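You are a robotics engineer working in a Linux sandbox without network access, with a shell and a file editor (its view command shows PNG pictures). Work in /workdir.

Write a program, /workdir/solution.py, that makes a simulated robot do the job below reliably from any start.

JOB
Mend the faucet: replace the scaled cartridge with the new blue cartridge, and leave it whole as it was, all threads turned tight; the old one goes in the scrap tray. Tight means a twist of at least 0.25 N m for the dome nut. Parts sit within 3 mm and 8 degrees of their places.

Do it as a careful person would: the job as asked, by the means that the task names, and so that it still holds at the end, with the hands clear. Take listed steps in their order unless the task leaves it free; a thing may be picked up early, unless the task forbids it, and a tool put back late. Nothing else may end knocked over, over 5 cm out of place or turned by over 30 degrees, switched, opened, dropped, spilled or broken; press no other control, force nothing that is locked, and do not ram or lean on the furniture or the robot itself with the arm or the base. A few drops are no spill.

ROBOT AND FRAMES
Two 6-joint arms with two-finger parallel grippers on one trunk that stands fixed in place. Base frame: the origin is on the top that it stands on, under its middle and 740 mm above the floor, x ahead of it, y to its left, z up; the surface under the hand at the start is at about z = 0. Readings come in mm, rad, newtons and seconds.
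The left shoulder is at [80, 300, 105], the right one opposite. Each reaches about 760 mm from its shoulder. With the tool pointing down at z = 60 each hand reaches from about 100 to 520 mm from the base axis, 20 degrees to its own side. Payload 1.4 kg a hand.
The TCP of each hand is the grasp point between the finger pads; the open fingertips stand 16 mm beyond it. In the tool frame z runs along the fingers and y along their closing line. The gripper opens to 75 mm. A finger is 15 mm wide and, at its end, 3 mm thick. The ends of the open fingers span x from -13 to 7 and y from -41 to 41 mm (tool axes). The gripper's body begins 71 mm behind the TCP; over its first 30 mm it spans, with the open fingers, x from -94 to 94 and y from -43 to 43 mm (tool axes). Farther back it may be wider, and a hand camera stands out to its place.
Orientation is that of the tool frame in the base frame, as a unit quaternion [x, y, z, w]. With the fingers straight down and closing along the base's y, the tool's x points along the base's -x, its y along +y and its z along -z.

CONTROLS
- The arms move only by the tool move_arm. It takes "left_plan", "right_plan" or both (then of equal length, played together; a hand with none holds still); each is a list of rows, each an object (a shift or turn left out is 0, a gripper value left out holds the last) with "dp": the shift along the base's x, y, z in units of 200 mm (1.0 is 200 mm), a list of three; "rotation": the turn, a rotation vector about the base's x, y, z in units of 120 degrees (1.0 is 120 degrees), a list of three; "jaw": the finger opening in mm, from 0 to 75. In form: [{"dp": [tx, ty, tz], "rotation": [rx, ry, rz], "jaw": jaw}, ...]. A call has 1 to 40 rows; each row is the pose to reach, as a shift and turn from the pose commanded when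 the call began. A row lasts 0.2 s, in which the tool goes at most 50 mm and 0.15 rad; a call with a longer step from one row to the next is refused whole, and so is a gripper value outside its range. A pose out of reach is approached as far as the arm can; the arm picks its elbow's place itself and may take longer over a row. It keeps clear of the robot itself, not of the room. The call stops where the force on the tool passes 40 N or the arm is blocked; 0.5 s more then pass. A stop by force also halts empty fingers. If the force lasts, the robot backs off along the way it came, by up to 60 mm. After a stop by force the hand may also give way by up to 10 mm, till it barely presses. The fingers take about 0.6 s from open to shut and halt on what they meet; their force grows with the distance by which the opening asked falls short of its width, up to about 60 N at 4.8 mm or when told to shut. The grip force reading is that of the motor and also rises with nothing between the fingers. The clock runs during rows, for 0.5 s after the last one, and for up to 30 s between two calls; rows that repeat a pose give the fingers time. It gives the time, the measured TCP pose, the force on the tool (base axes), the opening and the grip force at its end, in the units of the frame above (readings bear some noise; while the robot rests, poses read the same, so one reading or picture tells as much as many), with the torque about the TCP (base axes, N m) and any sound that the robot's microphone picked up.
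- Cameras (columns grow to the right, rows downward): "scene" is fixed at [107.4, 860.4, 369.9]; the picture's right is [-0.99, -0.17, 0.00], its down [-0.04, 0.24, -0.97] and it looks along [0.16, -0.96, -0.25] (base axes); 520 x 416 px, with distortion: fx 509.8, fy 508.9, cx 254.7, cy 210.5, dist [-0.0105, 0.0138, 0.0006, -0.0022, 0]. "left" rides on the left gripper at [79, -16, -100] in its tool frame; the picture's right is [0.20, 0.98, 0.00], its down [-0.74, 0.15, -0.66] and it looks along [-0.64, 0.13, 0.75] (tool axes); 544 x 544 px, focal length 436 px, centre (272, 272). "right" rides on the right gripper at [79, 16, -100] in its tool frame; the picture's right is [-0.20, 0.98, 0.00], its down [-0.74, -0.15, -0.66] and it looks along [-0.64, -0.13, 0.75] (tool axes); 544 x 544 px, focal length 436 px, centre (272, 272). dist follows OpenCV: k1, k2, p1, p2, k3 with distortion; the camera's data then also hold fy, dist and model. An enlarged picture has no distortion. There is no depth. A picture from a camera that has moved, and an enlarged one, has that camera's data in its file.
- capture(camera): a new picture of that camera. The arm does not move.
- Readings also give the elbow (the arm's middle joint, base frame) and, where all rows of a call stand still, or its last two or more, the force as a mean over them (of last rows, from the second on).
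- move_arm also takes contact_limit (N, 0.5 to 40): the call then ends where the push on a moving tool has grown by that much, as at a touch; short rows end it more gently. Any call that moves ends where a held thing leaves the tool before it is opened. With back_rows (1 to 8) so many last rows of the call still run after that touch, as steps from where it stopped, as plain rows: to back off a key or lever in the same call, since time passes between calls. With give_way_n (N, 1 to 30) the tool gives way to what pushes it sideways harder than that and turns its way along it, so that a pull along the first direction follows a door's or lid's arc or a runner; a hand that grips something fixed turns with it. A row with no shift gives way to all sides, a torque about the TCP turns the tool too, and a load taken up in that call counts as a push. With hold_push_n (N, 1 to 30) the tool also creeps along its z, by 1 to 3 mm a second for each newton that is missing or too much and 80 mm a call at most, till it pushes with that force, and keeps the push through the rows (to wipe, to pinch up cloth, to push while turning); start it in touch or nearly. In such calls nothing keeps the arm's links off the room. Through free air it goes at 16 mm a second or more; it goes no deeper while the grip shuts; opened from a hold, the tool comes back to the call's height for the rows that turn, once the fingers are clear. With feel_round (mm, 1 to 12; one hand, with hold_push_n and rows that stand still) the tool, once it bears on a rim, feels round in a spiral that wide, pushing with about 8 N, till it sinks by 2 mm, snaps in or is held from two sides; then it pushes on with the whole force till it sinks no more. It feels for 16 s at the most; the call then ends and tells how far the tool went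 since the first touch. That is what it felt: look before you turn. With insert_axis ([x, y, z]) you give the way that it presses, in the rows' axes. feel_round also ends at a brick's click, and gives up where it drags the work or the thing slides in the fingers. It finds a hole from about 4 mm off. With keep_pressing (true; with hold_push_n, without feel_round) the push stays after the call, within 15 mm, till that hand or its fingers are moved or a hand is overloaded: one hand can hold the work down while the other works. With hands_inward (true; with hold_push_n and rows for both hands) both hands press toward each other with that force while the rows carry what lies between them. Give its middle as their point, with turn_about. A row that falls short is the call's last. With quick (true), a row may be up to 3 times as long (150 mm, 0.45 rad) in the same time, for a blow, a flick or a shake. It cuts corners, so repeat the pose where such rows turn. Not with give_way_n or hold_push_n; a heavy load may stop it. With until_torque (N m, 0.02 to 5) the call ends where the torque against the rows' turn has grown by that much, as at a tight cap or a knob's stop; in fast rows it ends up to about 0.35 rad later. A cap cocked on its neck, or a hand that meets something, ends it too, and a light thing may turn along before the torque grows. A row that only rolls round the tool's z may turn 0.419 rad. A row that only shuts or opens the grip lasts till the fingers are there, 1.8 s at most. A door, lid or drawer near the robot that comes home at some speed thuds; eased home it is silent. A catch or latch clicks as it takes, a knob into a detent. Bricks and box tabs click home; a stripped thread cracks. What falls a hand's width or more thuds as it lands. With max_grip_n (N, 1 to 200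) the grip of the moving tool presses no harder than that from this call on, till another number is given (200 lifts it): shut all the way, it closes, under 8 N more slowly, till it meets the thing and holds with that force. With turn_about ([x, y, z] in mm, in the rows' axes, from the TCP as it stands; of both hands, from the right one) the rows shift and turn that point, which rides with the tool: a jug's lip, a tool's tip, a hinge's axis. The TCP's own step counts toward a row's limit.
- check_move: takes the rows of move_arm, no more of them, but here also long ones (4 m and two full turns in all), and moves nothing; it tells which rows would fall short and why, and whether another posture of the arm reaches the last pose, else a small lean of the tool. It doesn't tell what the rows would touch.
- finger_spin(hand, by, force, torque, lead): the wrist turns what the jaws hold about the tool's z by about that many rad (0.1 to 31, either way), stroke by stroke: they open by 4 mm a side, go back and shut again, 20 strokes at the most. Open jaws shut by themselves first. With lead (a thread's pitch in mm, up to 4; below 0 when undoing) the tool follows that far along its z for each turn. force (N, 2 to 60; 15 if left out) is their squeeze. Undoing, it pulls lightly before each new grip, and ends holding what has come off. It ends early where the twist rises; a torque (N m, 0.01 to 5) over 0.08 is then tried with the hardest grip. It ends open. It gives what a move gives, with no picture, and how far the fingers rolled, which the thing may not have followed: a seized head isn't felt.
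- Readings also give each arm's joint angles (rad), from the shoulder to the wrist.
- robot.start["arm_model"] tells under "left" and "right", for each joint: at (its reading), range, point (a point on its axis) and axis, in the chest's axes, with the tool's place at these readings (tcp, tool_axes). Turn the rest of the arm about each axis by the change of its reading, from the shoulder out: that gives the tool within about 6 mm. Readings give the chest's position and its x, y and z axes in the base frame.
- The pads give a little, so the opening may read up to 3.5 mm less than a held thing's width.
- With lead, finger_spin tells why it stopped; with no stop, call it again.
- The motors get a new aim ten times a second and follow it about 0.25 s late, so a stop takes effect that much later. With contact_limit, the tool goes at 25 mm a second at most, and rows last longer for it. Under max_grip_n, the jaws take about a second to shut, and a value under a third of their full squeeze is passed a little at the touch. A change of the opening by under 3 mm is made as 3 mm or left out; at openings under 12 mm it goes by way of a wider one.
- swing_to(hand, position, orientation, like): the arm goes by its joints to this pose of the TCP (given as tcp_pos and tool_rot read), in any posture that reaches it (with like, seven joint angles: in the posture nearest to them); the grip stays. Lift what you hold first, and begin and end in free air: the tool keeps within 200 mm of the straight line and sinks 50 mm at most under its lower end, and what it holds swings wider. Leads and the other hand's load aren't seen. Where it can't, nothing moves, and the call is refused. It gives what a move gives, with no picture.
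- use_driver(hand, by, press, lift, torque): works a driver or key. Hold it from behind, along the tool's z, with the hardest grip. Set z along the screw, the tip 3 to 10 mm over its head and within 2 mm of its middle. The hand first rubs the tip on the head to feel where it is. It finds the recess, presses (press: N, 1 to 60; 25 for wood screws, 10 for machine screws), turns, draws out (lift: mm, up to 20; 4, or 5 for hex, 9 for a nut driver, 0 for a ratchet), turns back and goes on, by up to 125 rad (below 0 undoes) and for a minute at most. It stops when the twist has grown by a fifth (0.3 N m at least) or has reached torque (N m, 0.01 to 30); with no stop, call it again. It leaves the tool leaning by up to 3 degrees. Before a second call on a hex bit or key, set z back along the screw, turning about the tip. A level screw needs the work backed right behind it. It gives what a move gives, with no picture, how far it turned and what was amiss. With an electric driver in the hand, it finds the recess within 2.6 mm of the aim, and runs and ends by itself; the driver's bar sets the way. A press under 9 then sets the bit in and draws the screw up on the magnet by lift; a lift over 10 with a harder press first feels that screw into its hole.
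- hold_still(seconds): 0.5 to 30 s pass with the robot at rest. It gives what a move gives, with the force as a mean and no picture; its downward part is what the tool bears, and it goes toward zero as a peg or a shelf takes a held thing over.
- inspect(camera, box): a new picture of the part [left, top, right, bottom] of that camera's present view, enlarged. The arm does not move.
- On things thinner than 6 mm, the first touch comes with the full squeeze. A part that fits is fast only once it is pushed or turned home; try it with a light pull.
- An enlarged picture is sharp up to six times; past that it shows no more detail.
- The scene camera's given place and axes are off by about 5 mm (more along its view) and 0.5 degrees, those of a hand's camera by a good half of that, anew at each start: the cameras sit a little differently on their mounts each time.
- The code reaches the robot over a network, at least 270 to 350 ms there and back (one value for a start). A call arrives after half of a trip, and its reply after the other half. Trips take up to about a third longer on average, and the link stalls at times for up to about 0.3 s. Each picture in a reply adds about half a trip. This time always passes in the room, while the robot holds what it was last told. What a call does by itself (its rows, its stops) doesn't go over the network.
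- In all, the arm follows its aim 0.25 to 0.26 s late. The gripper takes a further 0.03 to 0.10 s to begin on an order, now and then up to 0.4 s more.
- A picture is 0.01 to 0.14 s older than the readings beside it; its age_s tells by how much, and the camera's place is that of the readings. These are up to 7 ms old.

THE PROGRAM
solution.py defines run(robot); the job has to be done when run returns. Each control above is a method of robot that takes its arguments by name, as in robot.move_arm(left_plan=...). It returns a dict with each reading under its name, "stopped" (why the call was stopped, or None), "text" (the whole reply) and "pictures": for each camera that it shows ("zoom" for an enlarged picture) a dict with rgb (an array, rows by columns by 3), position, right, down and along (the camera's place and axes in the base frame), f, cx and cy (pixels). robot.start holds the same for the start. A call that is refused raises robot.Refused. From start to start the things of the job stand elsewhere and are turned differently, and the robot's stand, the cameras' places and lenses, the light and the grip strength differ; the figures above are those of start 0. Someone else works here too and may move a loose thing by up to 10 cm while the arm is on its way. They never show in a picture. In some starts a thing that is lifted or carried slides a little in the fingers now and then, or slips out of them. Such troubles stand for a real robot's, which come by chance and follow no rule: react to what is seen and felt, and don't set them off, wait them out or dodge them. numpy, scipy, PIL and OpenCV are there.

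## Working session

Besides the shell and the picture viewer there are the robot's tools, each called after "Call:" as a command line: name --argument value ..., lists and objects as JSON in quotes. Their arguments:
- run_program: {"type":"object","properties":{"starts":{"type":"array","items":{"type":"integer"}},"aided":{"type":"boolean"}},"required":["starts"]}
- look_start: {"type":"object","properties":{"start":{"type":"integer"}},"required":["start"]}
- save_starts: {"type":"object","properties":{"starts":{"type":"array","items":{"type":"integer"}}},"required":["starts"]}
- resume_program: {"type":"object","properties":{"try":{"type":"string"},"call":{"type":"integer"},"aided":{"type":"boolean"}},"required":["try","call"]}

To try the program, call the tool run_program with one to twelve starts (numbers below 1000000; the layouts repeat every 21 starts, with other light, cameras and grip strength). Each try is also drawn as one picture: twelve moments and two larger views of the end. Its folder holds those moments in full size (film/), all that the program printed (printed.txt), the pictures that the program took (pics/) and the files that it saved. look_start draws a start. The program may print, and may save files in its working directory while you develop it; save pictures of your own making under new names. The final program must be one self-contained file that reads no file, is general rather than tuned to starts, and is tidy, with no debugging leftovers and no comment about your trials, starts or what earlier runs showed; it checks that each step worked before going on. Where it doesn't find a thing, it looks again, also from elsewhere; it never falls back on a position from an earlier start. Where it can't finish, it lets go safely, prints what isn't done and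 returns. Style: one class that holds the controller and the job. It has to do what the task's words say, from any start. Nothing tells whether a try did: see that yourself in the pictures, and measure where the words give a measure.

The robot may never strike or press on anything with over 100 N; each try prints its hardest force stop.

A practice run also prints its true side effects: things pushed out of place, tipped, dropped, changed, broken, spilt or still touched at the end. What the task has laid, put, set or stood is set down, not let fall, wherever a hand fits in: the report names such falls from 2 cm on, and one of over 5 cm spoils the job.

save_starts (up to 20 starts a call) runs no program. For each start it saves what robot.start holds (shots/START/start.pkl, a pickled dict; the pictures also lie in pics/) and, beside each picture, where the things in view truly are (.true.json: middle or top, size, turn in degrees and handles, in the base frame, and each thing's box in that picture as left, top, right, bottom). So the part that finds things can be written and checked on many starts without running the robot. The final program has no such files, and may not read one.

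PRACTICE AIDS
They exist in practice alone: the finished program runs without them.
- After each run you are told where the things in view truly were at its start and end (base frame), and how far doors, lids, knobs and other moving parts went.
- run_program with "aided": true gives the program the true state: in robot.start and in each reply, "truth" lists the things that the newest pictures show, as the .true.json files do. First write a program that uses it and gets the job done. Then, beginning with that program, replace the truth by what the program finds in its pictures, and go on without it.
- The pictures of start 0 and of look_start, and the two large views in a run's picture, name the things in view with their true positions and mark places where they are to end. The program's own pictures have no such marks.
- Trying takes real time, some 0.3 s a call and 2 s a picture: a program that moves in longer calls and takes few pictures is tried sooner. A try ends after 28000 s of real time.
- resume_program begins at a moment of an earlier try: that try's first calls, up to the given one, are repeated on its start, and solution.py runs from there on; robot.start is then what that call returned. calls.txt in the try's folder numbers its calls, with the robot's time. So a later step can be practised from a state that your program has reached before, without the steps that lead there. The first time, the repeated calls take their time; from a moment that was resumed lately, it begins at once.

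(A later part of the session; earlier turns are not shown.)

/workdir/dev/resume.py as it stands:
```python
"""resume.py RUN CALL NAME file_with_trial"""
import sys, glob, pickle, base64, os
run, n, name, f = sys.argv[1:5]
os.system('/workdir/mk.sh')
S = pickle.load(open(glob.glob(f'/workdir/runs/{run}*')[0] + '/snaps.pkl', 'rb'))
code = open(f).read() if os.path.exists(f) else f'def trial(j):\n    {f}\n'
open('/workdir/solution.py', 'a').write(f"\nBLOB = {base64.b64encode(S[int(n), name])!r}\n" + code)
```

```bash
cd /workdir && wc -l src/*.py && cat mk.sh && cat dev/drop.sh && cat dev/brief.sh && ls runs | tail -15
```

```text
  242 src/a_geo.py
  256 src/b_vis.py
  450 src/c_core.py
  707 src/d_job.py
  130 src/z_dbg.py
 1785 total
#!/bin/sh
cd /workdir && cat src/[a-d]_*.py src/z_dbg.py > solution.py && python3 -c "import ast;ast.parse(open('solution.py').read())"
#!/bin/sh
# drop.sh RUN SEED CYCLES "WHICH"
cd /workdir; n=$(grep -m1 "^> insert_new" runs/$1*/dbg.txt | awk '{print $3}')
(echo "SEED=$2; CYCLES=$3; WHICH='${4:-nut lever new}'.split()"; cat dev/t_drop.py) > /tmp/t.py
python dev/resume.py $1 $n insert_new /tmp/t.py; echo $n
#!/bin/sh
grep "^==\|^X\|^  grip\|^   !\|Error" /workdir/runs/$1*/dbg.txt | sed -E 's/ +/ /g; s/\[\([0-9]+\.[0-9].*//' | cut -c1-${2:-150}
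031_start3
031_start5
031_start6
032_start5
033_start5
034_start5
035_start5
036_start5
037_start0
037_start2
037_start4
037_start6
037_start7
037_start8
038_start8
```

Call:
resume_program --try "037_start4" --call 134 --aided true

```text
start 4: the program ran to its end; ended at 2166 s after 537 calls; force stops 0; side effects: none; picture: runs/039_start4/film.png
truly, at the start (base frame, mm): blue cartridge middle [130.0, 23.0, 33.0], turned 11.0 degrees; dome nut middle [315.0, -100.0, 108.0], turned -90.0 degrees; lever handle middle [282.0, -100.0, 138.0], turned -90.0 degrees; scrap tray middle [200.0, -418.0, 15.0], turned -110.0 degrees; leaflet middle [572.0, -84.0, 133.0], turned -80.0 degrees; tool box lid middle [699.0, 390.0, 167.0], turned to -0.0 degrees (shut 0.0, open 105.0); tool box middle [700.0, 390.0, 62.0], turned -90.0 degrees
truly, at the end (base frame, mm): blue cartridge middle [483.0, -76.0, 57.0], turned -157.0 degrees; dome nut middle [347.0, -261.0, 13.0], turned 16.0 degrees; lever handle middle [454.0, -117.0, 22.0], turned 123.0 degrees
truly, parts that move: tool box lid turns from 0 (shut) to 105 (open) degrees: -0 at the start, -0 to -0 on the way, -0 at the end
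END 671 2165.2
```

```bash
cd /workdir && dev/brief.sh 039 170; cat dev/t_drop.py
```

```text
 grip 137 r dome nut rest 0 fit w48.5 o70 slant 0 to -7 at [200.3 -30.2 -0. ]
== dropped dome nut at [ 461.7 -160.6 143.8] lies [384.0, -177.0, 13.0] 180 rest 2 err [-1.8 0.4 0. ] tilt 180/180
 grip 155 r lever rest 0 fit w44 o66 slant 20 to 0 at [ 413.3 -299.6 -0.3]
== dropped lever at [ 403.1 -164.5 137.7] lies [458.0, -115.0, 22.0] 90 rest 0 err [-190.8 660.1 -8.5] tilt 0/90
 grip 184 r new cartridge rest 0 fit w8.5 o40 slant 18 to 23 at [133.2 31.5 -1.5]
X locate 253: Failure('the lever is not to be found')
== FAILED new cartridge 0 253 Failure('the lever is not to be found') [483.0, -76.0, 57.0] 36
 grip 348 r dome nut rest 2 turn w48.5 o70 slant 38 to 90 at [ 390.1 -178.4 26. ]
 grip 371 r dome nut rest 2 turn w48.5 o70 slant 45 to 0 at [ 379.7 -301.7 26. ]
X pick_up 373: Setback('the dome nut is not where it was')
 grip 431 r dome nut rest 2 turn w48.5 o70 slant 45 to 0 at [ 348.2 -256.5 26. ]
 ! 432 ["right hand out of reach, approached as far as the arm can: row 17 (row 17: the arm would meet the robot's body; short by 7.0 mm an"] 
 ! 434 ["right hand out of reach, approached as far as the arm can: row 1 (row 1: the arm would meet the robot's body; short by 11.0 mm and"] 
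X pick_up 434: Setback('the arm was stopped on its way: out of reach')
 grip 468 r dome nut rest 2 turn w48.5 o70 slant 45 to -46 at [ 349.3 -257.7 26. ]
X pick_up 472: Setback('the dome nut is not where it was')
 grip 531 r dome nut rest 2 turn w48.5 o60.5 slant 45 to 0 at [ 348.9 -256.9 26. ]
 ! 532 ["right hand out of reach, approached as far as the arm can: row 17 (row 17: the arm would meet the robot's body; short by 6.0 mm an"] 
 ! 534 ["right hand out of reach, approached as far as the arm can: row 1 (row 1: the arm would meet the robot's body; short by 10.0 mm and"] 
X pick_up 534: Setback('the arm was stopped on its way: out of reach')
X locate 586: Failure('the lever is not to be found')
== FAILED dome nut 1 586 Failure('the lever is not to be found') [347.0, -261.0, 13.0] 180
X locate 671: Failure('the lever is not to be found')
== FAILED lever 1 671 Failure('the lever is not to be found') [454.0, -117.0, 22.0] 90
def trial(j):
    arm = j.arm; rng = np.random.default_rng(SEED); F = j.faucet
    j.chart(j.look(arm))
    serves = {j.nut.name: lambda _, g: True, j.lever.name: lambda _, g: j.workable(arm, j.lever, F @ up(125), g, 32), j.new.name: lambda _, g: j.workable(arm, j.new, F @ up(78), g, 42)}
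    alive = [getattr(j, n) for n in WHICH]
    for cycle in range(CYCLES):
        for p in list(alive):
            n0 = j.n
            try:
                j.persist(lambda: j.fetch(p, serves[p.name], [arm]))
                if cycle: say('== fetched', p.name, j.n - n0, 'calls')
                if cycle == CYCLES - 1:
                    j.recover(); continue
                for _ in range(200):
                    c = F[:3, 3] + spin('z', rng.uniform(-180, 180))[:3, 0] * rng.uniform(90, 190) + (0, 0, rng.uniform(110, 190))
                    T = pointing(c, rng.uniform(-180, 180), rng.uniform(0, 50)) @ spin('z', rng.uniform(-180, 180)); q = j.reach(arm, T)
                    if q is not None and j.clearance(arm, q) > 20 and c[0] > 130 and (c[1] - F[1, 3]) * arm.side > -60: break
                j.travel(arm, q)
                p.pose = j.carried(arm); arm.load = None; j.grip(arm, 70); p.lost = True
                j.recover()
                t = j.truth[NAMES[p.name]]; say('== dropped', p.name, 'at', c, 'lies', t['centre'], t.get('tilt'), 'rest', j.rest_of(p, p.pose), j.error(p, p.pose))
            except Failure as e:
                say('== FAILED', p.name, cycle, j.n, repr(e), j.truth[NAMES[p.name]]['centre'], j.truth[NAMES[p.name]].get('tilt')); alive.remove(p); p.lost = False
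                try: j.recover()
                except Failure: return
```

```bash
cd /workdir && cat src/a_geo.py src/b_vis.py
```

```text
"""Replace the cartridge of a single-lever faucet, using the hand cameras and the give of the joints.

Lengths are in mm, angles in degrees unless they are joint angles, and poses are 4 x 4 matrices.
"""
from collections import namedtuple
from contextlib import suppress
from itertools import islice, product
from types import SimpleNamespace

import cv2
import numpy as np
from scipy.ndimage import map_coordinates
from scipy.optimize import least_squares
from scipy.spatial.distance import cdist
from scipy.spatial.transform import Rotation

# ---------------------------------------------------------------- poses


def pose(p=(0, 0, 0), R=np.eye(3)):
    T = np.eye(4)
    T[:3, :3], T[:3, 3] = R, p
    return T


def inv(T):
    return pose(-T[:3, :3].T @ T[:3, 3], T[:3, :3].T)


def apply(T, X):
    return np.asarray(X, float) @ T[:3, :3].T + T[:3, 3]


def twist(x):
    return pose(x[:3], cv2.Rodrigues(np.array(x[3:], float))[0])


def untwist(T):
    return np.r_[T[:3, 3], cv2.Rodrigues(np.ascontiguousarray(T[:3, :3]))[0].ravel()]


def spin(axis, angle):
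    return twist(np.r_[0, 0, 0, np.radians(angle) * np.eye(3)['xyz'.index(axis)]])


def up(height):
    return pose((0, 0, height))


def gap(A, B):
    """Shift and turn (rad) from pose B to pose A, in the outer frame."""
    return np.r_[A[:3, 3] - B[:3, 3], untwist(A @ inv(B))[3:]]


def between(A, B, share):
    g = gap(B, A) * share
    return pose(A[:3, 3] + g[:3], twist(g)[:3, :3] @ A[:3, :3])


def heading(v):
    return np.degrees(np.arctan2(v[1], v[0]))


def tilt(T):
    return np.degrees(np.arccos(np.clip(T[2, 2], -1, 1)))


def wrap(angle):
    return (angle + 180) % 360 - 180


def levelled(T, z=0):
    """T stood upright at the level z."""
    return pose((T[0, 3], T[1, 3], z)) @ spin('z', heading(T[:3, 0]))


def pointing(p, yaw=0, pitch=0):
    """Tool at p with the fingers down, pitched about their closing line so that they point toward yaw."""
    return pose(p) @ spin('z', yaw) @ spin('y', 180 - pitch)


def leaned(T, toward, angle):
    """T turned about its own origin so that what pointed down points a little toward that heading."""
    return pose(T[:3, 3]) @ spin('z', toward) @ spin('y', -angle) @ spin('z', -toward) @ pose(R=T[:3, :3])


# ---------------------------------------------------------------- shapes of the things
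# A tone is the log of blue over red, less that of the table, and lower still for a pure red.
# Chrome shows its top tone where it mirrors the room, and its side tone where it mirrors the table.

TABLE, GREY, SHINE, WHITE, BLUE, RED, BRASS, SCALE = 0.0, -0.33, -0.55, -0.5, 0.8, -2.1, -1.9, -1.1
Solid = namedtuple('Solid', 'round centre half top side fillet bore')


def box(x0, x1, half_width, z0, z1, top, side=None, fillet=0, y=0):
    centre, half = np.array([x0 + x1, 2 * y, z0 + z1]) / 2, np.array([x1 - x0, 2 * half_width, z1 - z0]) / 2
    return Solid(False, centre, half, top, top if side is None else side, fillet, 0)


def disc(r, z0, z1, top, side=None, fillet=0, x=0, y=0, bore=0):
    centre, half = np.array([x, y, (z0 + z1) / 2]), np.array([r, r, (z1 - z0) / 2])
    return Solid(True, centre, half, top, top if side is None else side, fillet, bore)


def cartridge_shape(pale, body):
    return [disc(17.5, 0, 11.8, pale), disc(17.5, 11.8, 39.8, body, fillet=1), disc(12.2, 39.8, 45.8, body, fillet=1),
            box(-4.6, 4.6, 4.6, 45.8, 66, pale), box(-20.4, -17, 2.5, 21.5, 29.5, RED), box(-17.9, -12, 2.6, 29.5, 40.1, RED)]


# Every part has its origin at the foot of its axis; the spout, the lever's blade and the key face -x.
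BODY = [box(-50.1, 50.1, 60, 0.7, 9.4, GREY), box(-12.1, 12.1, 82.4, 0.7, 1.2, GREY),
        box(-25.9, 25.9, 25.9, 10, 45, GREY), box(-25.9, 25.9, 25.9, 45, 92.4, SHINE, TABLE, 3),
        box(-119.1, -25.9, 20.4, 57, 73.1, SHINE, TABLE, 3.2), disc(21, 92.4, 105.5, BRASS),
        disc(5.6, 1.2, 4.6, SHINE, GREY, y=72.4), disc(5.6, 1.2, 4.6, SHINE, GREY, y=-72.4)]
LEVER = [box(-22.6, 22.6, 22.6, 0, 26.1, SHINE, TABLE, 3.6), box(-89.1, -22.6, 15.4, 19, 26.1, SHINE, TABLE, 2.4),
         disc(2.3, 26.2, 26.5, RED, x=-4.1, y=3.1), disc(2.3, 26.2, 26.5, BLUE, x=-4.1, y=-3.1)]
NUT = [disc(24.5, 0, 15, SHINE, TABLE, bore=21.5), disc(24.5, 15, 16, TABLE, bore=21.5),
       disc(22, 16, 24.1, SHINE, TABLE, bore=21.5), disc(22, 24.1, 25.9, SHINE, TABLE, 0.5), disc(12.9, 24, 26, TABLE)]
TRAY = ([box(-62, 62, 47, 0, 4, RED)] + [box(x - 1.5, x + 1.5, 42, 0, 30, RED) for x in (-63.5, 63.5)]
        + [box(-57, 57, 1.5, 0, 30, RED, y=y) for y in (-48.5, 48.5)]
        + [disc(4, 0, 30, RED, x=x, y=y) for x in (-59.5, 59.5) for y in (-44.5, 44.5)])
ARM_FOOT = [box(-40, 40, 103, 0, 6, GREY), disc(60, 0, 120, GREY)]
POLE = [(pose(), [disc(50, 0, 50, GREY), disc(38, 50, 105, GREY)]),
        (pose((-5, 0, 100)) @ spin('y', -19.5), [disc(20, 0, 480, GREY)])]


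def cast(solids, eye, rays, sky):
    """Depth and tone of the first solid that each ray from the eye meets; sky is the upward direction."""
    depth, tone = np.full(len(rays), np.inf), np.zeros(len(rays))
    d = np.where(np.abs(rays) < 1e-9, 1e-9, rays)
    for s in solids:
        e = eye - s.centre
        a, b = (-s.half - e) / d, (s.half - e) / d
        low, high = np.minimum(a, b), np.maximum(a, b)
        inside = np.zeros(len(d), bool)
        if s.round:
            A = d[:, :1] ** 2 + d[:, 1:2] ** 2
            nearest = -(d[:, :2] @ e[:2])[:, None] / A
            chords = nearest ** 2 - (e[:2] @ e[:2] - np.square([s.half[0], s.bore])) / A
            outer, inner = np.sqrt(np.maximum(chords, 0)).T[..., None]
            low[:, :2], high[:, :2] = nearest - outer, nearest + outer
            inside = np.abs(low[:, 2] - nearest[:, 0]) < inner[:, 0]
            low[inside, :2] = (nearest + inner)[inside]
        t = low.max(1)
        hit = (t < high.min(1)) & (t > 0) & (t < depth)
        normal = np.eye(3)[low[hit].argmax(1)]
        if s.round:
            normal[:, :2] = normal[:, :1] * (e + t[hit, None] * d[hit])[:, :2] / s.half[0]
        mirrored = d[hit] - 2 * (d[hit] * normal).sum(1, keepdims=True) * normal
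        depth[hit], tone[hit] = t[hit], np.where(inside[hit], SHINE, np.where(mirrored @ sky > 0, s.top, s.side))
    return depth, tone


def distance(solids, X):
    """Distance of each point from the nearest solid, below zero inside."""
    nearest = np.full(len(X), np.inf)
    for s in solids:
        e = np.abs(X - s.centre)
        if s.round:
            e = np.c_[np.hypot(e[:, 0], e[:, 1]), np.zeros(len(e)), e[:, 2]]
        e = e - s.half
        nearest = np.minimum(nearest, np.linalg.norm(np.maximum(e, 0), axis=1) + np.minimum(e.max(1), 0))
    return nearest


def round_off(solid, X, out, eye, sky):
    """Where edge points of a solid's top show on its fillet: at the outline, or where the room's image ends."""
    a = np.linspace(0, np.pi / 2, 37)[:, None]
    normal = np.sin(a) * out[:, None] + np.cos(a) * (0, 0, 1)
    d = ((X - eye) / np.linalg.norm(X - eye, axis=1)[:, None])[:, None]
    facing = (d * normal).sum(2, keepdims=True)
    shown = (facing[..., 0] < 0) & (((d - 2 * facing * normal) @ sky > -0.2) | (solid.top == solid.side))
    normal = normal[np.arange(len(X)), np.diff(shown).argmax(1)]
    return X + solid.fillet * (normal - out - (0, 0, 1))


def outline(solids, eye, sky, spacing):
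    """Points on the solids' edges and flanks, the edges' directions, and the points moved onto the fillets."""
    points, ways, rounded = [], [], []
    for s in solids:
        lines, unit, along = [], [], []
        if s.round:
            a = np.linspace(0, 2 * np.pi, max(12, int(6.3 * s.half[0] / spacing)), endpoint=False)
            for z in (-1, 1):
                unit.append(np.c_[np.cos(a), np.sin(a), z + 0 * a])
                along.append(np.c_[-np.sin(a), np.cos(a), 0 * a])
            e = eye - s.centre
            for side in (-1, 1) if np.hypot(e[0], e[1]) > s.half[0] else ():
                a = np.arctan2(e[1], e[0]) + side * np.arccos(s.half[0] / np.hypot(e[0], e[1]))
                lines.append((np.array([np.cos(a), np.sin(a), 0]), 2))
        else:
            lines = [(np.roll([0, u, v], i), i) for i in range(3) for u in (-1, 1) for v in (-1, 1)]
        for middle, i in lines:
            if s.half[i] > 1.75:
                t = np.linspace(-1, 1, max(int(2 * s.half[i] / spacing), 2)) * (1 - 1.5 / s.half[i])
                unit.append(middle + np.outer(t, np.eye(3)[i]))
                along.append(np.tile(np.eye(3)[i], (len(t), 1)))
        unit = np.vstack(unit)
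        X = s.centre + unit * s.half
        top, out = unit[:, 2:] == 1, (unit if s.round else np.trunc(unit)) * (1, 1, 0)
        rounded.append(np.where(top, round_off(s, X, out, eye, sky), X) if s.fillet else X)
        points.append(X)
        ways += along
    return np.vstack(points), np.vstack(ways), np.vstack(rounded)


def corners(solids):
    return np.vstack([s.centre + s.half * (x, y, z) for s in solids for x in (-1, 1) for y in (-1, 1) for z in (-1, 1)])


# ---------------------------------------------------------------- ways to rest and to be held

Grip = namedtuple('Grip', 'pose width opening use')      # its use is to 'fit', to 'turn' or only to 'shift' a part


def grip_across(T, width, use='fit', play=22):
    return Grip(T, width, min(max(width, 18) + play, 70), use)


def resting(shape, core, turns):
    """Poses in which a part rests with its core over the origin: upright, on end, and after other turns."""
    rests = [pose(-apply(R, core)) @ R for R in [np.eye(4), spin('y', 90), *turns]]
    return [up(-apply(T, corners(shape))[:, 2].min()) @ T for T in rests]


def nearer_upright(index):
    """The rest that is a quarter turn nearer to upright."""
    return int(index > 1)


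def spare_grips(shape, core, widths, rest, next_rest):
    """Grips on a resting part, the handiest first; widths tells across which of its axes it may be held."""
    yaw = heading(-rest[:3, :3] @ next_rest[2, :3])
    on_axis = widths[0] and abs(rest[2, 2]) > 0.5
    slants = [(45, 0), (38, 0), (52, 0), (0, 0), (22, 0), (0, 18), (0, -18), (30, 22), (30, -22)]
    turns = (0, 180, 90, -90) + ((45, -45, 135, -135) if on_axis else ())
    for play, (pitch, lean), turn, flip in product((22, 12), slants, turns, (0, 180)):
        T = pointing(apply(rest, core), yaw + turn, pitch) @ spin('x', lean) @ spin('z', flip) @ pose((3, 0, -8))
        T = inv(rest) @ T
        width = widths[np.abs(T[:3, 1]).argmax()]
        if width and apply(inv(T), corners(shape))[:, 2].min() > -66:
            yield grip_across(T, width, 'turn' if pitch > 35 and (on_axis or turn == 0) else 'shift', play)

# ---------------------------------------------------------------- pictures

MOUNT = {'left': twist(np.array([78.8, -16.3, -100.1, -0.5991, -0.4883, 1.304])),
         'right': twist(np.array([78.8, 16.3, -100.1, -0.5152, -0.6332, 1.6901]))}
FINGER = np.array([[6.7, 25.4, -55.0], [6.3, 7.6, -11.5], [6.2, 2.7, 16.4], [4.5, 0.6, 17.2],
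                   [-6.7, -0.4, 14.4], [-50.0, 2.2, -34.3]])
REACHES = (12, 8, 5, 3, 2.5, 2.5)
SWAY = np.array([-16, -8, 0, 8, 16])
FINGER_EDGES = [(0.45, 0.92, 8), (0.15, 0.85, 7), (0.4, 0.6, 2), (0.35, 0.65, 3), (0.15, 0.9, 10)]


def make_view(picture):
    logs = np.log(picture['rgb'].astype(np.float32) + 4)
    tone = logs[..., 2] - logs[..., 0]
    table = tone[(tone > 0.2) & (tone < 0.75)]
    tone += 1.5 * np.minimum(logs[..., 1] - logs[..., 0] + 0.45, 0)
    return SimpleNamespace(rgb=picture['rgb'], f=picture['f'], centre=np.array([picture['cx'], picture['cy']]) - 0.5,
                           tone=cv2.GaussianBlur(tone - (np.median(table) if table.size else 0.4), (0, 0), 0.7),
                           backdrop=np.zeros_like(tone))


def project(view, X):
    return view.f * X[..., :2] / np.maximum(X[..., 2:], 1e-3) + view.centre


def rays(view, u):
    return np.c_[(u - view.centre) / view.f, np.ones(len(u))]


def on_plane(view, u, z):
    """Where the rays through these pixels meet the level z."""
    d = rays(view, np.atleast_2d(u)) @ view.camera[:3, :3].T
    return view.camera[:3, 3] + d * (z - view.camera[2, 3]) / np.minimum(d[:, 2:], -1e-3)


def lookup(view, image, u):
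    """The image's values at these pixels, and which of them show the room rather than the hand."""
    inside = (u > 3).all(-1) & (u < np.array(image.shape[1::-1]) - 4).all(-1)
    i = np.where(inside[..., None], u, 0).round().astype(int)
    return image[i[..., 1], i[..., 0]], inside & view.free[i[..., 1], i[..., 0]]


def past_fingers(view, mount, jaw):
    """Mask of the pixels that the gripper does not cover."""
    tip = np.vstack([FINGER[1:], [6.5, 0, -12]])
    root = np.vstack([FINGER[:2], [6.5, 0, -12], [-80, 2, -68], [7, 1, -72], [7, 27, -72]])
    hulls = [X * (1, side, 1) + (0, side * jaw / 2, 0) for side in (-1, 1) for X in (tip, root)]
    hulls.append([(x, y, z) for x in (-80, 9) for y in (-70, 70) for z in (-66, -100)])
    mask = np.zeros(view.tone.shape, np.uint8)
    for X in hulls:
        cv2.fillConvexPoly(mask, cv2.convexHull(project(view, apply(inv(mount), X)).round().astype(np.int32)), 1)
    return cv2.dilate(mask, np.ones((11, 11), np.uint8)) == 0


def render(view, scene, u):
    """Depth and tone at these pixels of a scene: a list of poses in the camera's frame with their solids."""
    d = rays(view, u)
    depth, tone = np.full(len(d), np.inf), lookup(view, view.backdrop, u)[0]
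    for T, solids in scene:
        z, t = cast(solids, inv(T)[:3, 3], d @ T[:3, :3], view.camera[2, :3] @ T[:3, :3])
        tone, depth = np.where(z < depth, t, tone), np.minimum(z, depth)
    return depth, tone


def across(view, T, X, ways):
    """Pixels of edge points and the unit normals of the edges there."""
    u = project(view, apply(T, X))
    t = project(view, apply(T, X + 0.1 * ways)) - u
    return u, t[:, ::-1] * (1, -1) / (np.linalg.norm(t, axis=1)[:, None] + 1e-9)


def visible_edges(view, solids, T, others):
    """Model points that should show as a step in tone, with the step's direction and size."""
    spacing = 2.5 if len(solids) >= len(BODY) else 1.5
    X, ways, rounded = outline(solids, inv(T)[:3, 3], view.camera[2, :3] @ T[:3, :3], spacing)
    u, normal = across(view, T, X, ways)
    z = apply(T, X)[:, 2]
    keep = (z > 20) & lookup(view, view.tone, u)[1]
    u, normal, z, rounded = u[keep], normal[keep], z[keep], rounded[keep]
    probes = np.vstack([u + k * normal for k in (-3, -0.7, 0, 0.7, 3)])
    depth, tone = (x.reshape(5, -1) for x in render(view, [(T, solids)] + others, probes))
    step = tone[3] - tone[1]
    keep = (depth[2] > z - 0.3) & (np.abs(step) > 0.2) & ((tone[4] - tone[0]) * step > 0.5 * step ** 2)
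    return rounded[keep], normal[keep], step[keep]


def find_steps(image, u, normal, step, reach):
    """The nearest clear step of the right sign along each normal, and whether there is one."""
    s = np.arange(-reach - 1.5, reach + 1.6, 0.5)
    P = (u[:, None, None] + s[:, None, None] * normal[:, None, None]
         + np.array([-1.2, 0, 1.2])[:, None] * (normal[:, ::-1] * (1, -1))[:, None, None])
    profile = map_coordinates(image, [P[..., 1], P[..., 0]], order=1, mode='nearest').mean(2)
    slope = (profile[:, 4:] - profile[:, :-4]) / step[:, None]
    mid, s = slope[:, 1:-1], s[3:-3]
    score = np.where((mid >= slope[:, :-2]) & (mid >= slope[:, 2:]), np.minimum(mid, 0.45), 0)
    i, k = np.arange(len(u)), (score * (1 - 0.5 * (s / reach) ** 2)).argmax(1)
    a, b, c = slope[i, k], slope[i, k + 1], slope[i, k + 2]
    offset = s[k] + np.clip(0.25 * (a - c) / np.minimum(a - 2 * b + c, -1e-9), -0.5, 0.5)
    return u + offset[:, None] * normal, score[i, k] > 0.16


def align(view, image, edges, T, spread, reaches, prior=None, about=np.eye(4)):
    """Refine the pose T of a model in the camera's frame so that its edges meet those of the image.

    edges(T) lists the model's edges; spread is how far the pose may lie from the prior, along and round
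    the axes of the frame about, which is given in the model.
    """
    prior = T if prior is None else prior
    R, p = about[:3, :3].T, about[:3, 3]
    A = np.block([[R, R @ np.cross(np.eye(3), p).T], [0 * R, R]]) / np.asarray(spread, float)[:, None]
    stiffness = A.T @ A
    for reach in reaches:
        X, normal, step = edges(T)
        if len(X) < 8:
            return SimpleNamespace(pose=T, count=0, share=0.0)
        seen, found = find_steps(image, project(view, apply(T, X)), normal, step, reach)
        for i in range(4):
            Y = apply(T, X)
            miss = ((seen - project(view, Y)) * normal).sum(1)
            G = np.c_[normal, -(normal * Y[:, :2]).sum(1) / Y[:, 2]] * (view.f / Y[:, 2:]) @ T[:3, :3]
            J = np.c_[G, np.cross(X, G)]
            weight = found / (1 + (miss / max(0.7, reach / 2 ** i)) ** 2) ** 2 / 1.5 ** 2
            H = J.T @ (weight[:, None] * J)
            T = T @ twist(np.linalg.solve(H + stiffness, J.T @ (weight * miss) - stiffness @ untwist(inv(prior) @ T)))
    good = found & (np.abs(miss) < 1.2)
    return SimpleNamespace(pose=T, information=H, count=int(good.sum()), share=good.mean(), points=X, good=good)


def fit(view, solids, T, spread, others=(), reaches=REACHES, about=np.eye(4)):
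    """Fit a thing near the pose T in the room; others are things that may hide it or stand behind it."""
    seen = inv(view.camera)
    others = [(seen @ P, S) for P, S in others]
    result = align(view, view.tone, lambda P: visible_edges(view, solids, P, others), seen @ T, spread, reaches,
                   about=about)
    result.pose = view.camera @ result.pose
    return result


def window(view, solids, T, count):
    """A grid of pixels over a thing at T and a little beyond it, and the area that each stands for."""
    u = project(view, apply(inv(view.camera) @ T, corners([s._replace(half=s.half * (1.2, 1.2, 1)) for s in solids])))
    low, high = np.clip([u.min(0), u.max(0)], -300, 850)
    return np.stack(np.meshgrid(*np.linspace(low, high, count).T), -1).reshape(-1, 2), np.prod(high - low) / count ** 2


def depict(view, things, u):
    """As render, for things whose poses are given in the room."""
    seen = inv(view.camera)
    return render(view, [(seen @ T, solids) for T, solids in things], u)


def compare(view, solids, T, others=()):
    """Set a thing at T against the picture.

    Gives their disagreement from 0 to 1, how many pixels the thing explains, and the share of it that is in view.
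    """
    u, area = window(view, solids, T, 36)
    tone, free = lookup(view, view.tone, u)
    (depth, own), (behind, other) = depict(view, [(T, solids)], u), depict(view, others, u)
    present, absent = (free * np.minimum(((np.maximum(tone, RED) - model) / 0.7) ** 2, 1)
                       for model in (np.where(depth < behind, own, other), other))
    return SimpleNamespace(mismatch=(present.sum() + 1) / (free.sum() + 1), gain=area * (absent - present).sum(),
                           in_view=(free & (depth < behind)).sum() / (np.isfinite(depth).sum() + 1))


def blobs(view, mask, bridge=1):
    """Pixel lists of the mask's patches, largest first; patches nearer than bridge count as one."""
    mask = (mask & view.free).astype(np.uint8)
    labels = cv2.connectedComponents(cv2.dilate(mask, np.ones((bridge, bridge))))[1] * mask
    areas = np.bincount(labels.ravel())[1:]
    return [np.argwhere(labels == i + 1)[:, ::-1] for i in np.argsort(-areas)[:40] if areas[i] > 3]


def true_size(view, patch, z):
    """Middle of a patch of pixels that lies at the level z, and its area across the line of sight."""
    middle = on_plane(view, patch.mean(0), z)[0]
    return middle, len(patch) * (apply(inv(view.camera), middle)[2] / view.f) ** 2


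def guess_by_dots(view, z):
    """Possible poses of a level lever whose foot is at the level z, from its red and its blue dot."""
    turns = np.arange(0, 360, 10)
    ring = 6.2 * np.c_[np.cos(np.radians(turns)), np.sin(np.radians(turns)), 0 * turns]
    for patch in blobs(view, view.tone < -1.0):
        red, area = true_size(view, patch, z + 26.5)
        tone = lookup(view, view.tone, project(view, apply(inv(view.camera), red + ring)))[0]
        if 3 < area < 45 and tone.max() > 0.1:
            for yaw in turns[np.convolve(np.r_[tone[-2:], tone, tone[:2]], np.ones(5), 'valid').argmax()] + SWAY:
                yield pose(red) @ spin('z', yaw + 90) @ pose((4.1, -3.1, -26.5))


def turned_to_key(view, T):
    """The pose T of an upright cartridge, turned so that its key lies on the red mark; None if that is hidden."""
    a = np.radians(np.arange(0, 360, 3))
    ring = np.c_[-15 * np.cos(a), -15 * np.sin(a), 40 + 0 * a]
    red = lookup(view, view.tone, project(view, apply(inv(view.camera) @ T, ring)))[0] < -1.2
    return T @ spin('z', heading(-ring[red].mean(0))) if 2 < red.sum() < 15 else None


def coarse_pixels(view):
    """The middles of the picture's squares of 4 x 4 pixels."""
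    return np.stack(np.meshgrid(*[np.arange(2, n, 4) for n in view.tone.shape[::-1]]), -1)


def find_backdrop(view, others):
    """Note as the view's backdrop the grey or white areas that are wider than any part and not explained."""
    u = coarse_pixels(view)
    tone, free = lookup(view, view.tone, u)
    grey = (tone < -0.17) & (tone > -1) & np.isinf(depict(view, others, u.reshape(-1, 2))[0]).reshape(tone.shape)
    grey = cv2.medianBlur((grey | ~free).astype(np.uint8), 3)
    radius = 32 * view.f / view.camera[2, 3] / 4
    cores = cv2.distanceTransform(grey, cv2.DIST_L2, 5) > radius
    wide = cv2.distanceTransform((~(cores & free)).astype(np.uint8), cv2.DIST_L2, 5) < radius
    view.backdrop = cv2.resize(np.float32(WHITE) * wide, view.tone.shape[::-1])


def guess_by_patch(view, part, poses, others):
    """These poses of a part, shifted onto each patch of its colour that the other things do not explain."""
    def coloured(tone):
        return (tone > part.tones[0]) & (tone < part.tones[1])
    u = coarse_pixels(view)
    known = coloured(depict(view, others, u.reshape(-1, 2))[1]).reshape(u.shape[:2]).astype(np.uint8)
    known = cv2.resize(cv2.dilate(known, np.ones((5, 5))), view.tone.shape[::-1])
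    mask = cv2.morphologyEx(coloured(view.tone).astype(np.uint8), cv2.MORPH_OPEN, np.ones((3, 3)))
    mask[known > 0] = 0
    patches = [(patch, *true_size(view, patch, 20)) for patch in blobs(view, mask > 0, 15)]
    for patch, middle, _ in [p for p in patches if part.areas[0] < p[2] < part.areas[1]][:4]:
        for T in poses:
            T = pose(middle * (1, 1, 0)) @ T
            for _ in range(3):
                u = window(view, part.shape, T, 28)[0]
                masked, free = lookup(view, known, u)
                u = u[free & (masked == 0)]
                depth, tone = depict(view, [(T, part.shape)], u)
                u = u[coloured(tone) & (depth < depict(view, others[-1:], u)[0])]
                T = pose(middle - on_plane(view, u.mean(0), 20)[0]) @ T if len(u) else T
            yield T


def fit_mount(picture, hand, jaw):
    """The camera's true place on the gripper, from the outlines of the open fingers."""
    view, blue = make_view(picture), picture['rgb'][..., 2].astype(np.float32)
    image = cv2.GaussianBlur(blue / np.median(blue[:200]), (0, 0), 0.7)
    X, ways = [], []
    for side in (-1, 1):
        corner = FINGER * (1, side, 1) + (0, side * jaw / 2, 0)
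        for a, b, marks in zip(corner, corner[1:], FINGER_EDGES):
            X += [a + t * (b - a) for t in np.linspace(*marks)]
            ways += [side * (a - b) / 10] * marks[2]
    X, ways, nominal = np.array(X), np.array(ways), inv(MOUNT[hand])
    fits = [align(view, image, lambda T: (X, across(view, T, X, ways)[1], np.full(len(X), 0.6)),
                  pose((x, y, 0)) @ nominal, [4.5] * 3 + [0.0075] * 3, (16, 10, 6, 4, 2.5, 2.5), nominal)
            for x, y in ((0, 0), (5, 0), (-5, 0), (0, 5), (0, -5))]
    return inv(max(fits, key=lambda f: f.count).pose)
```

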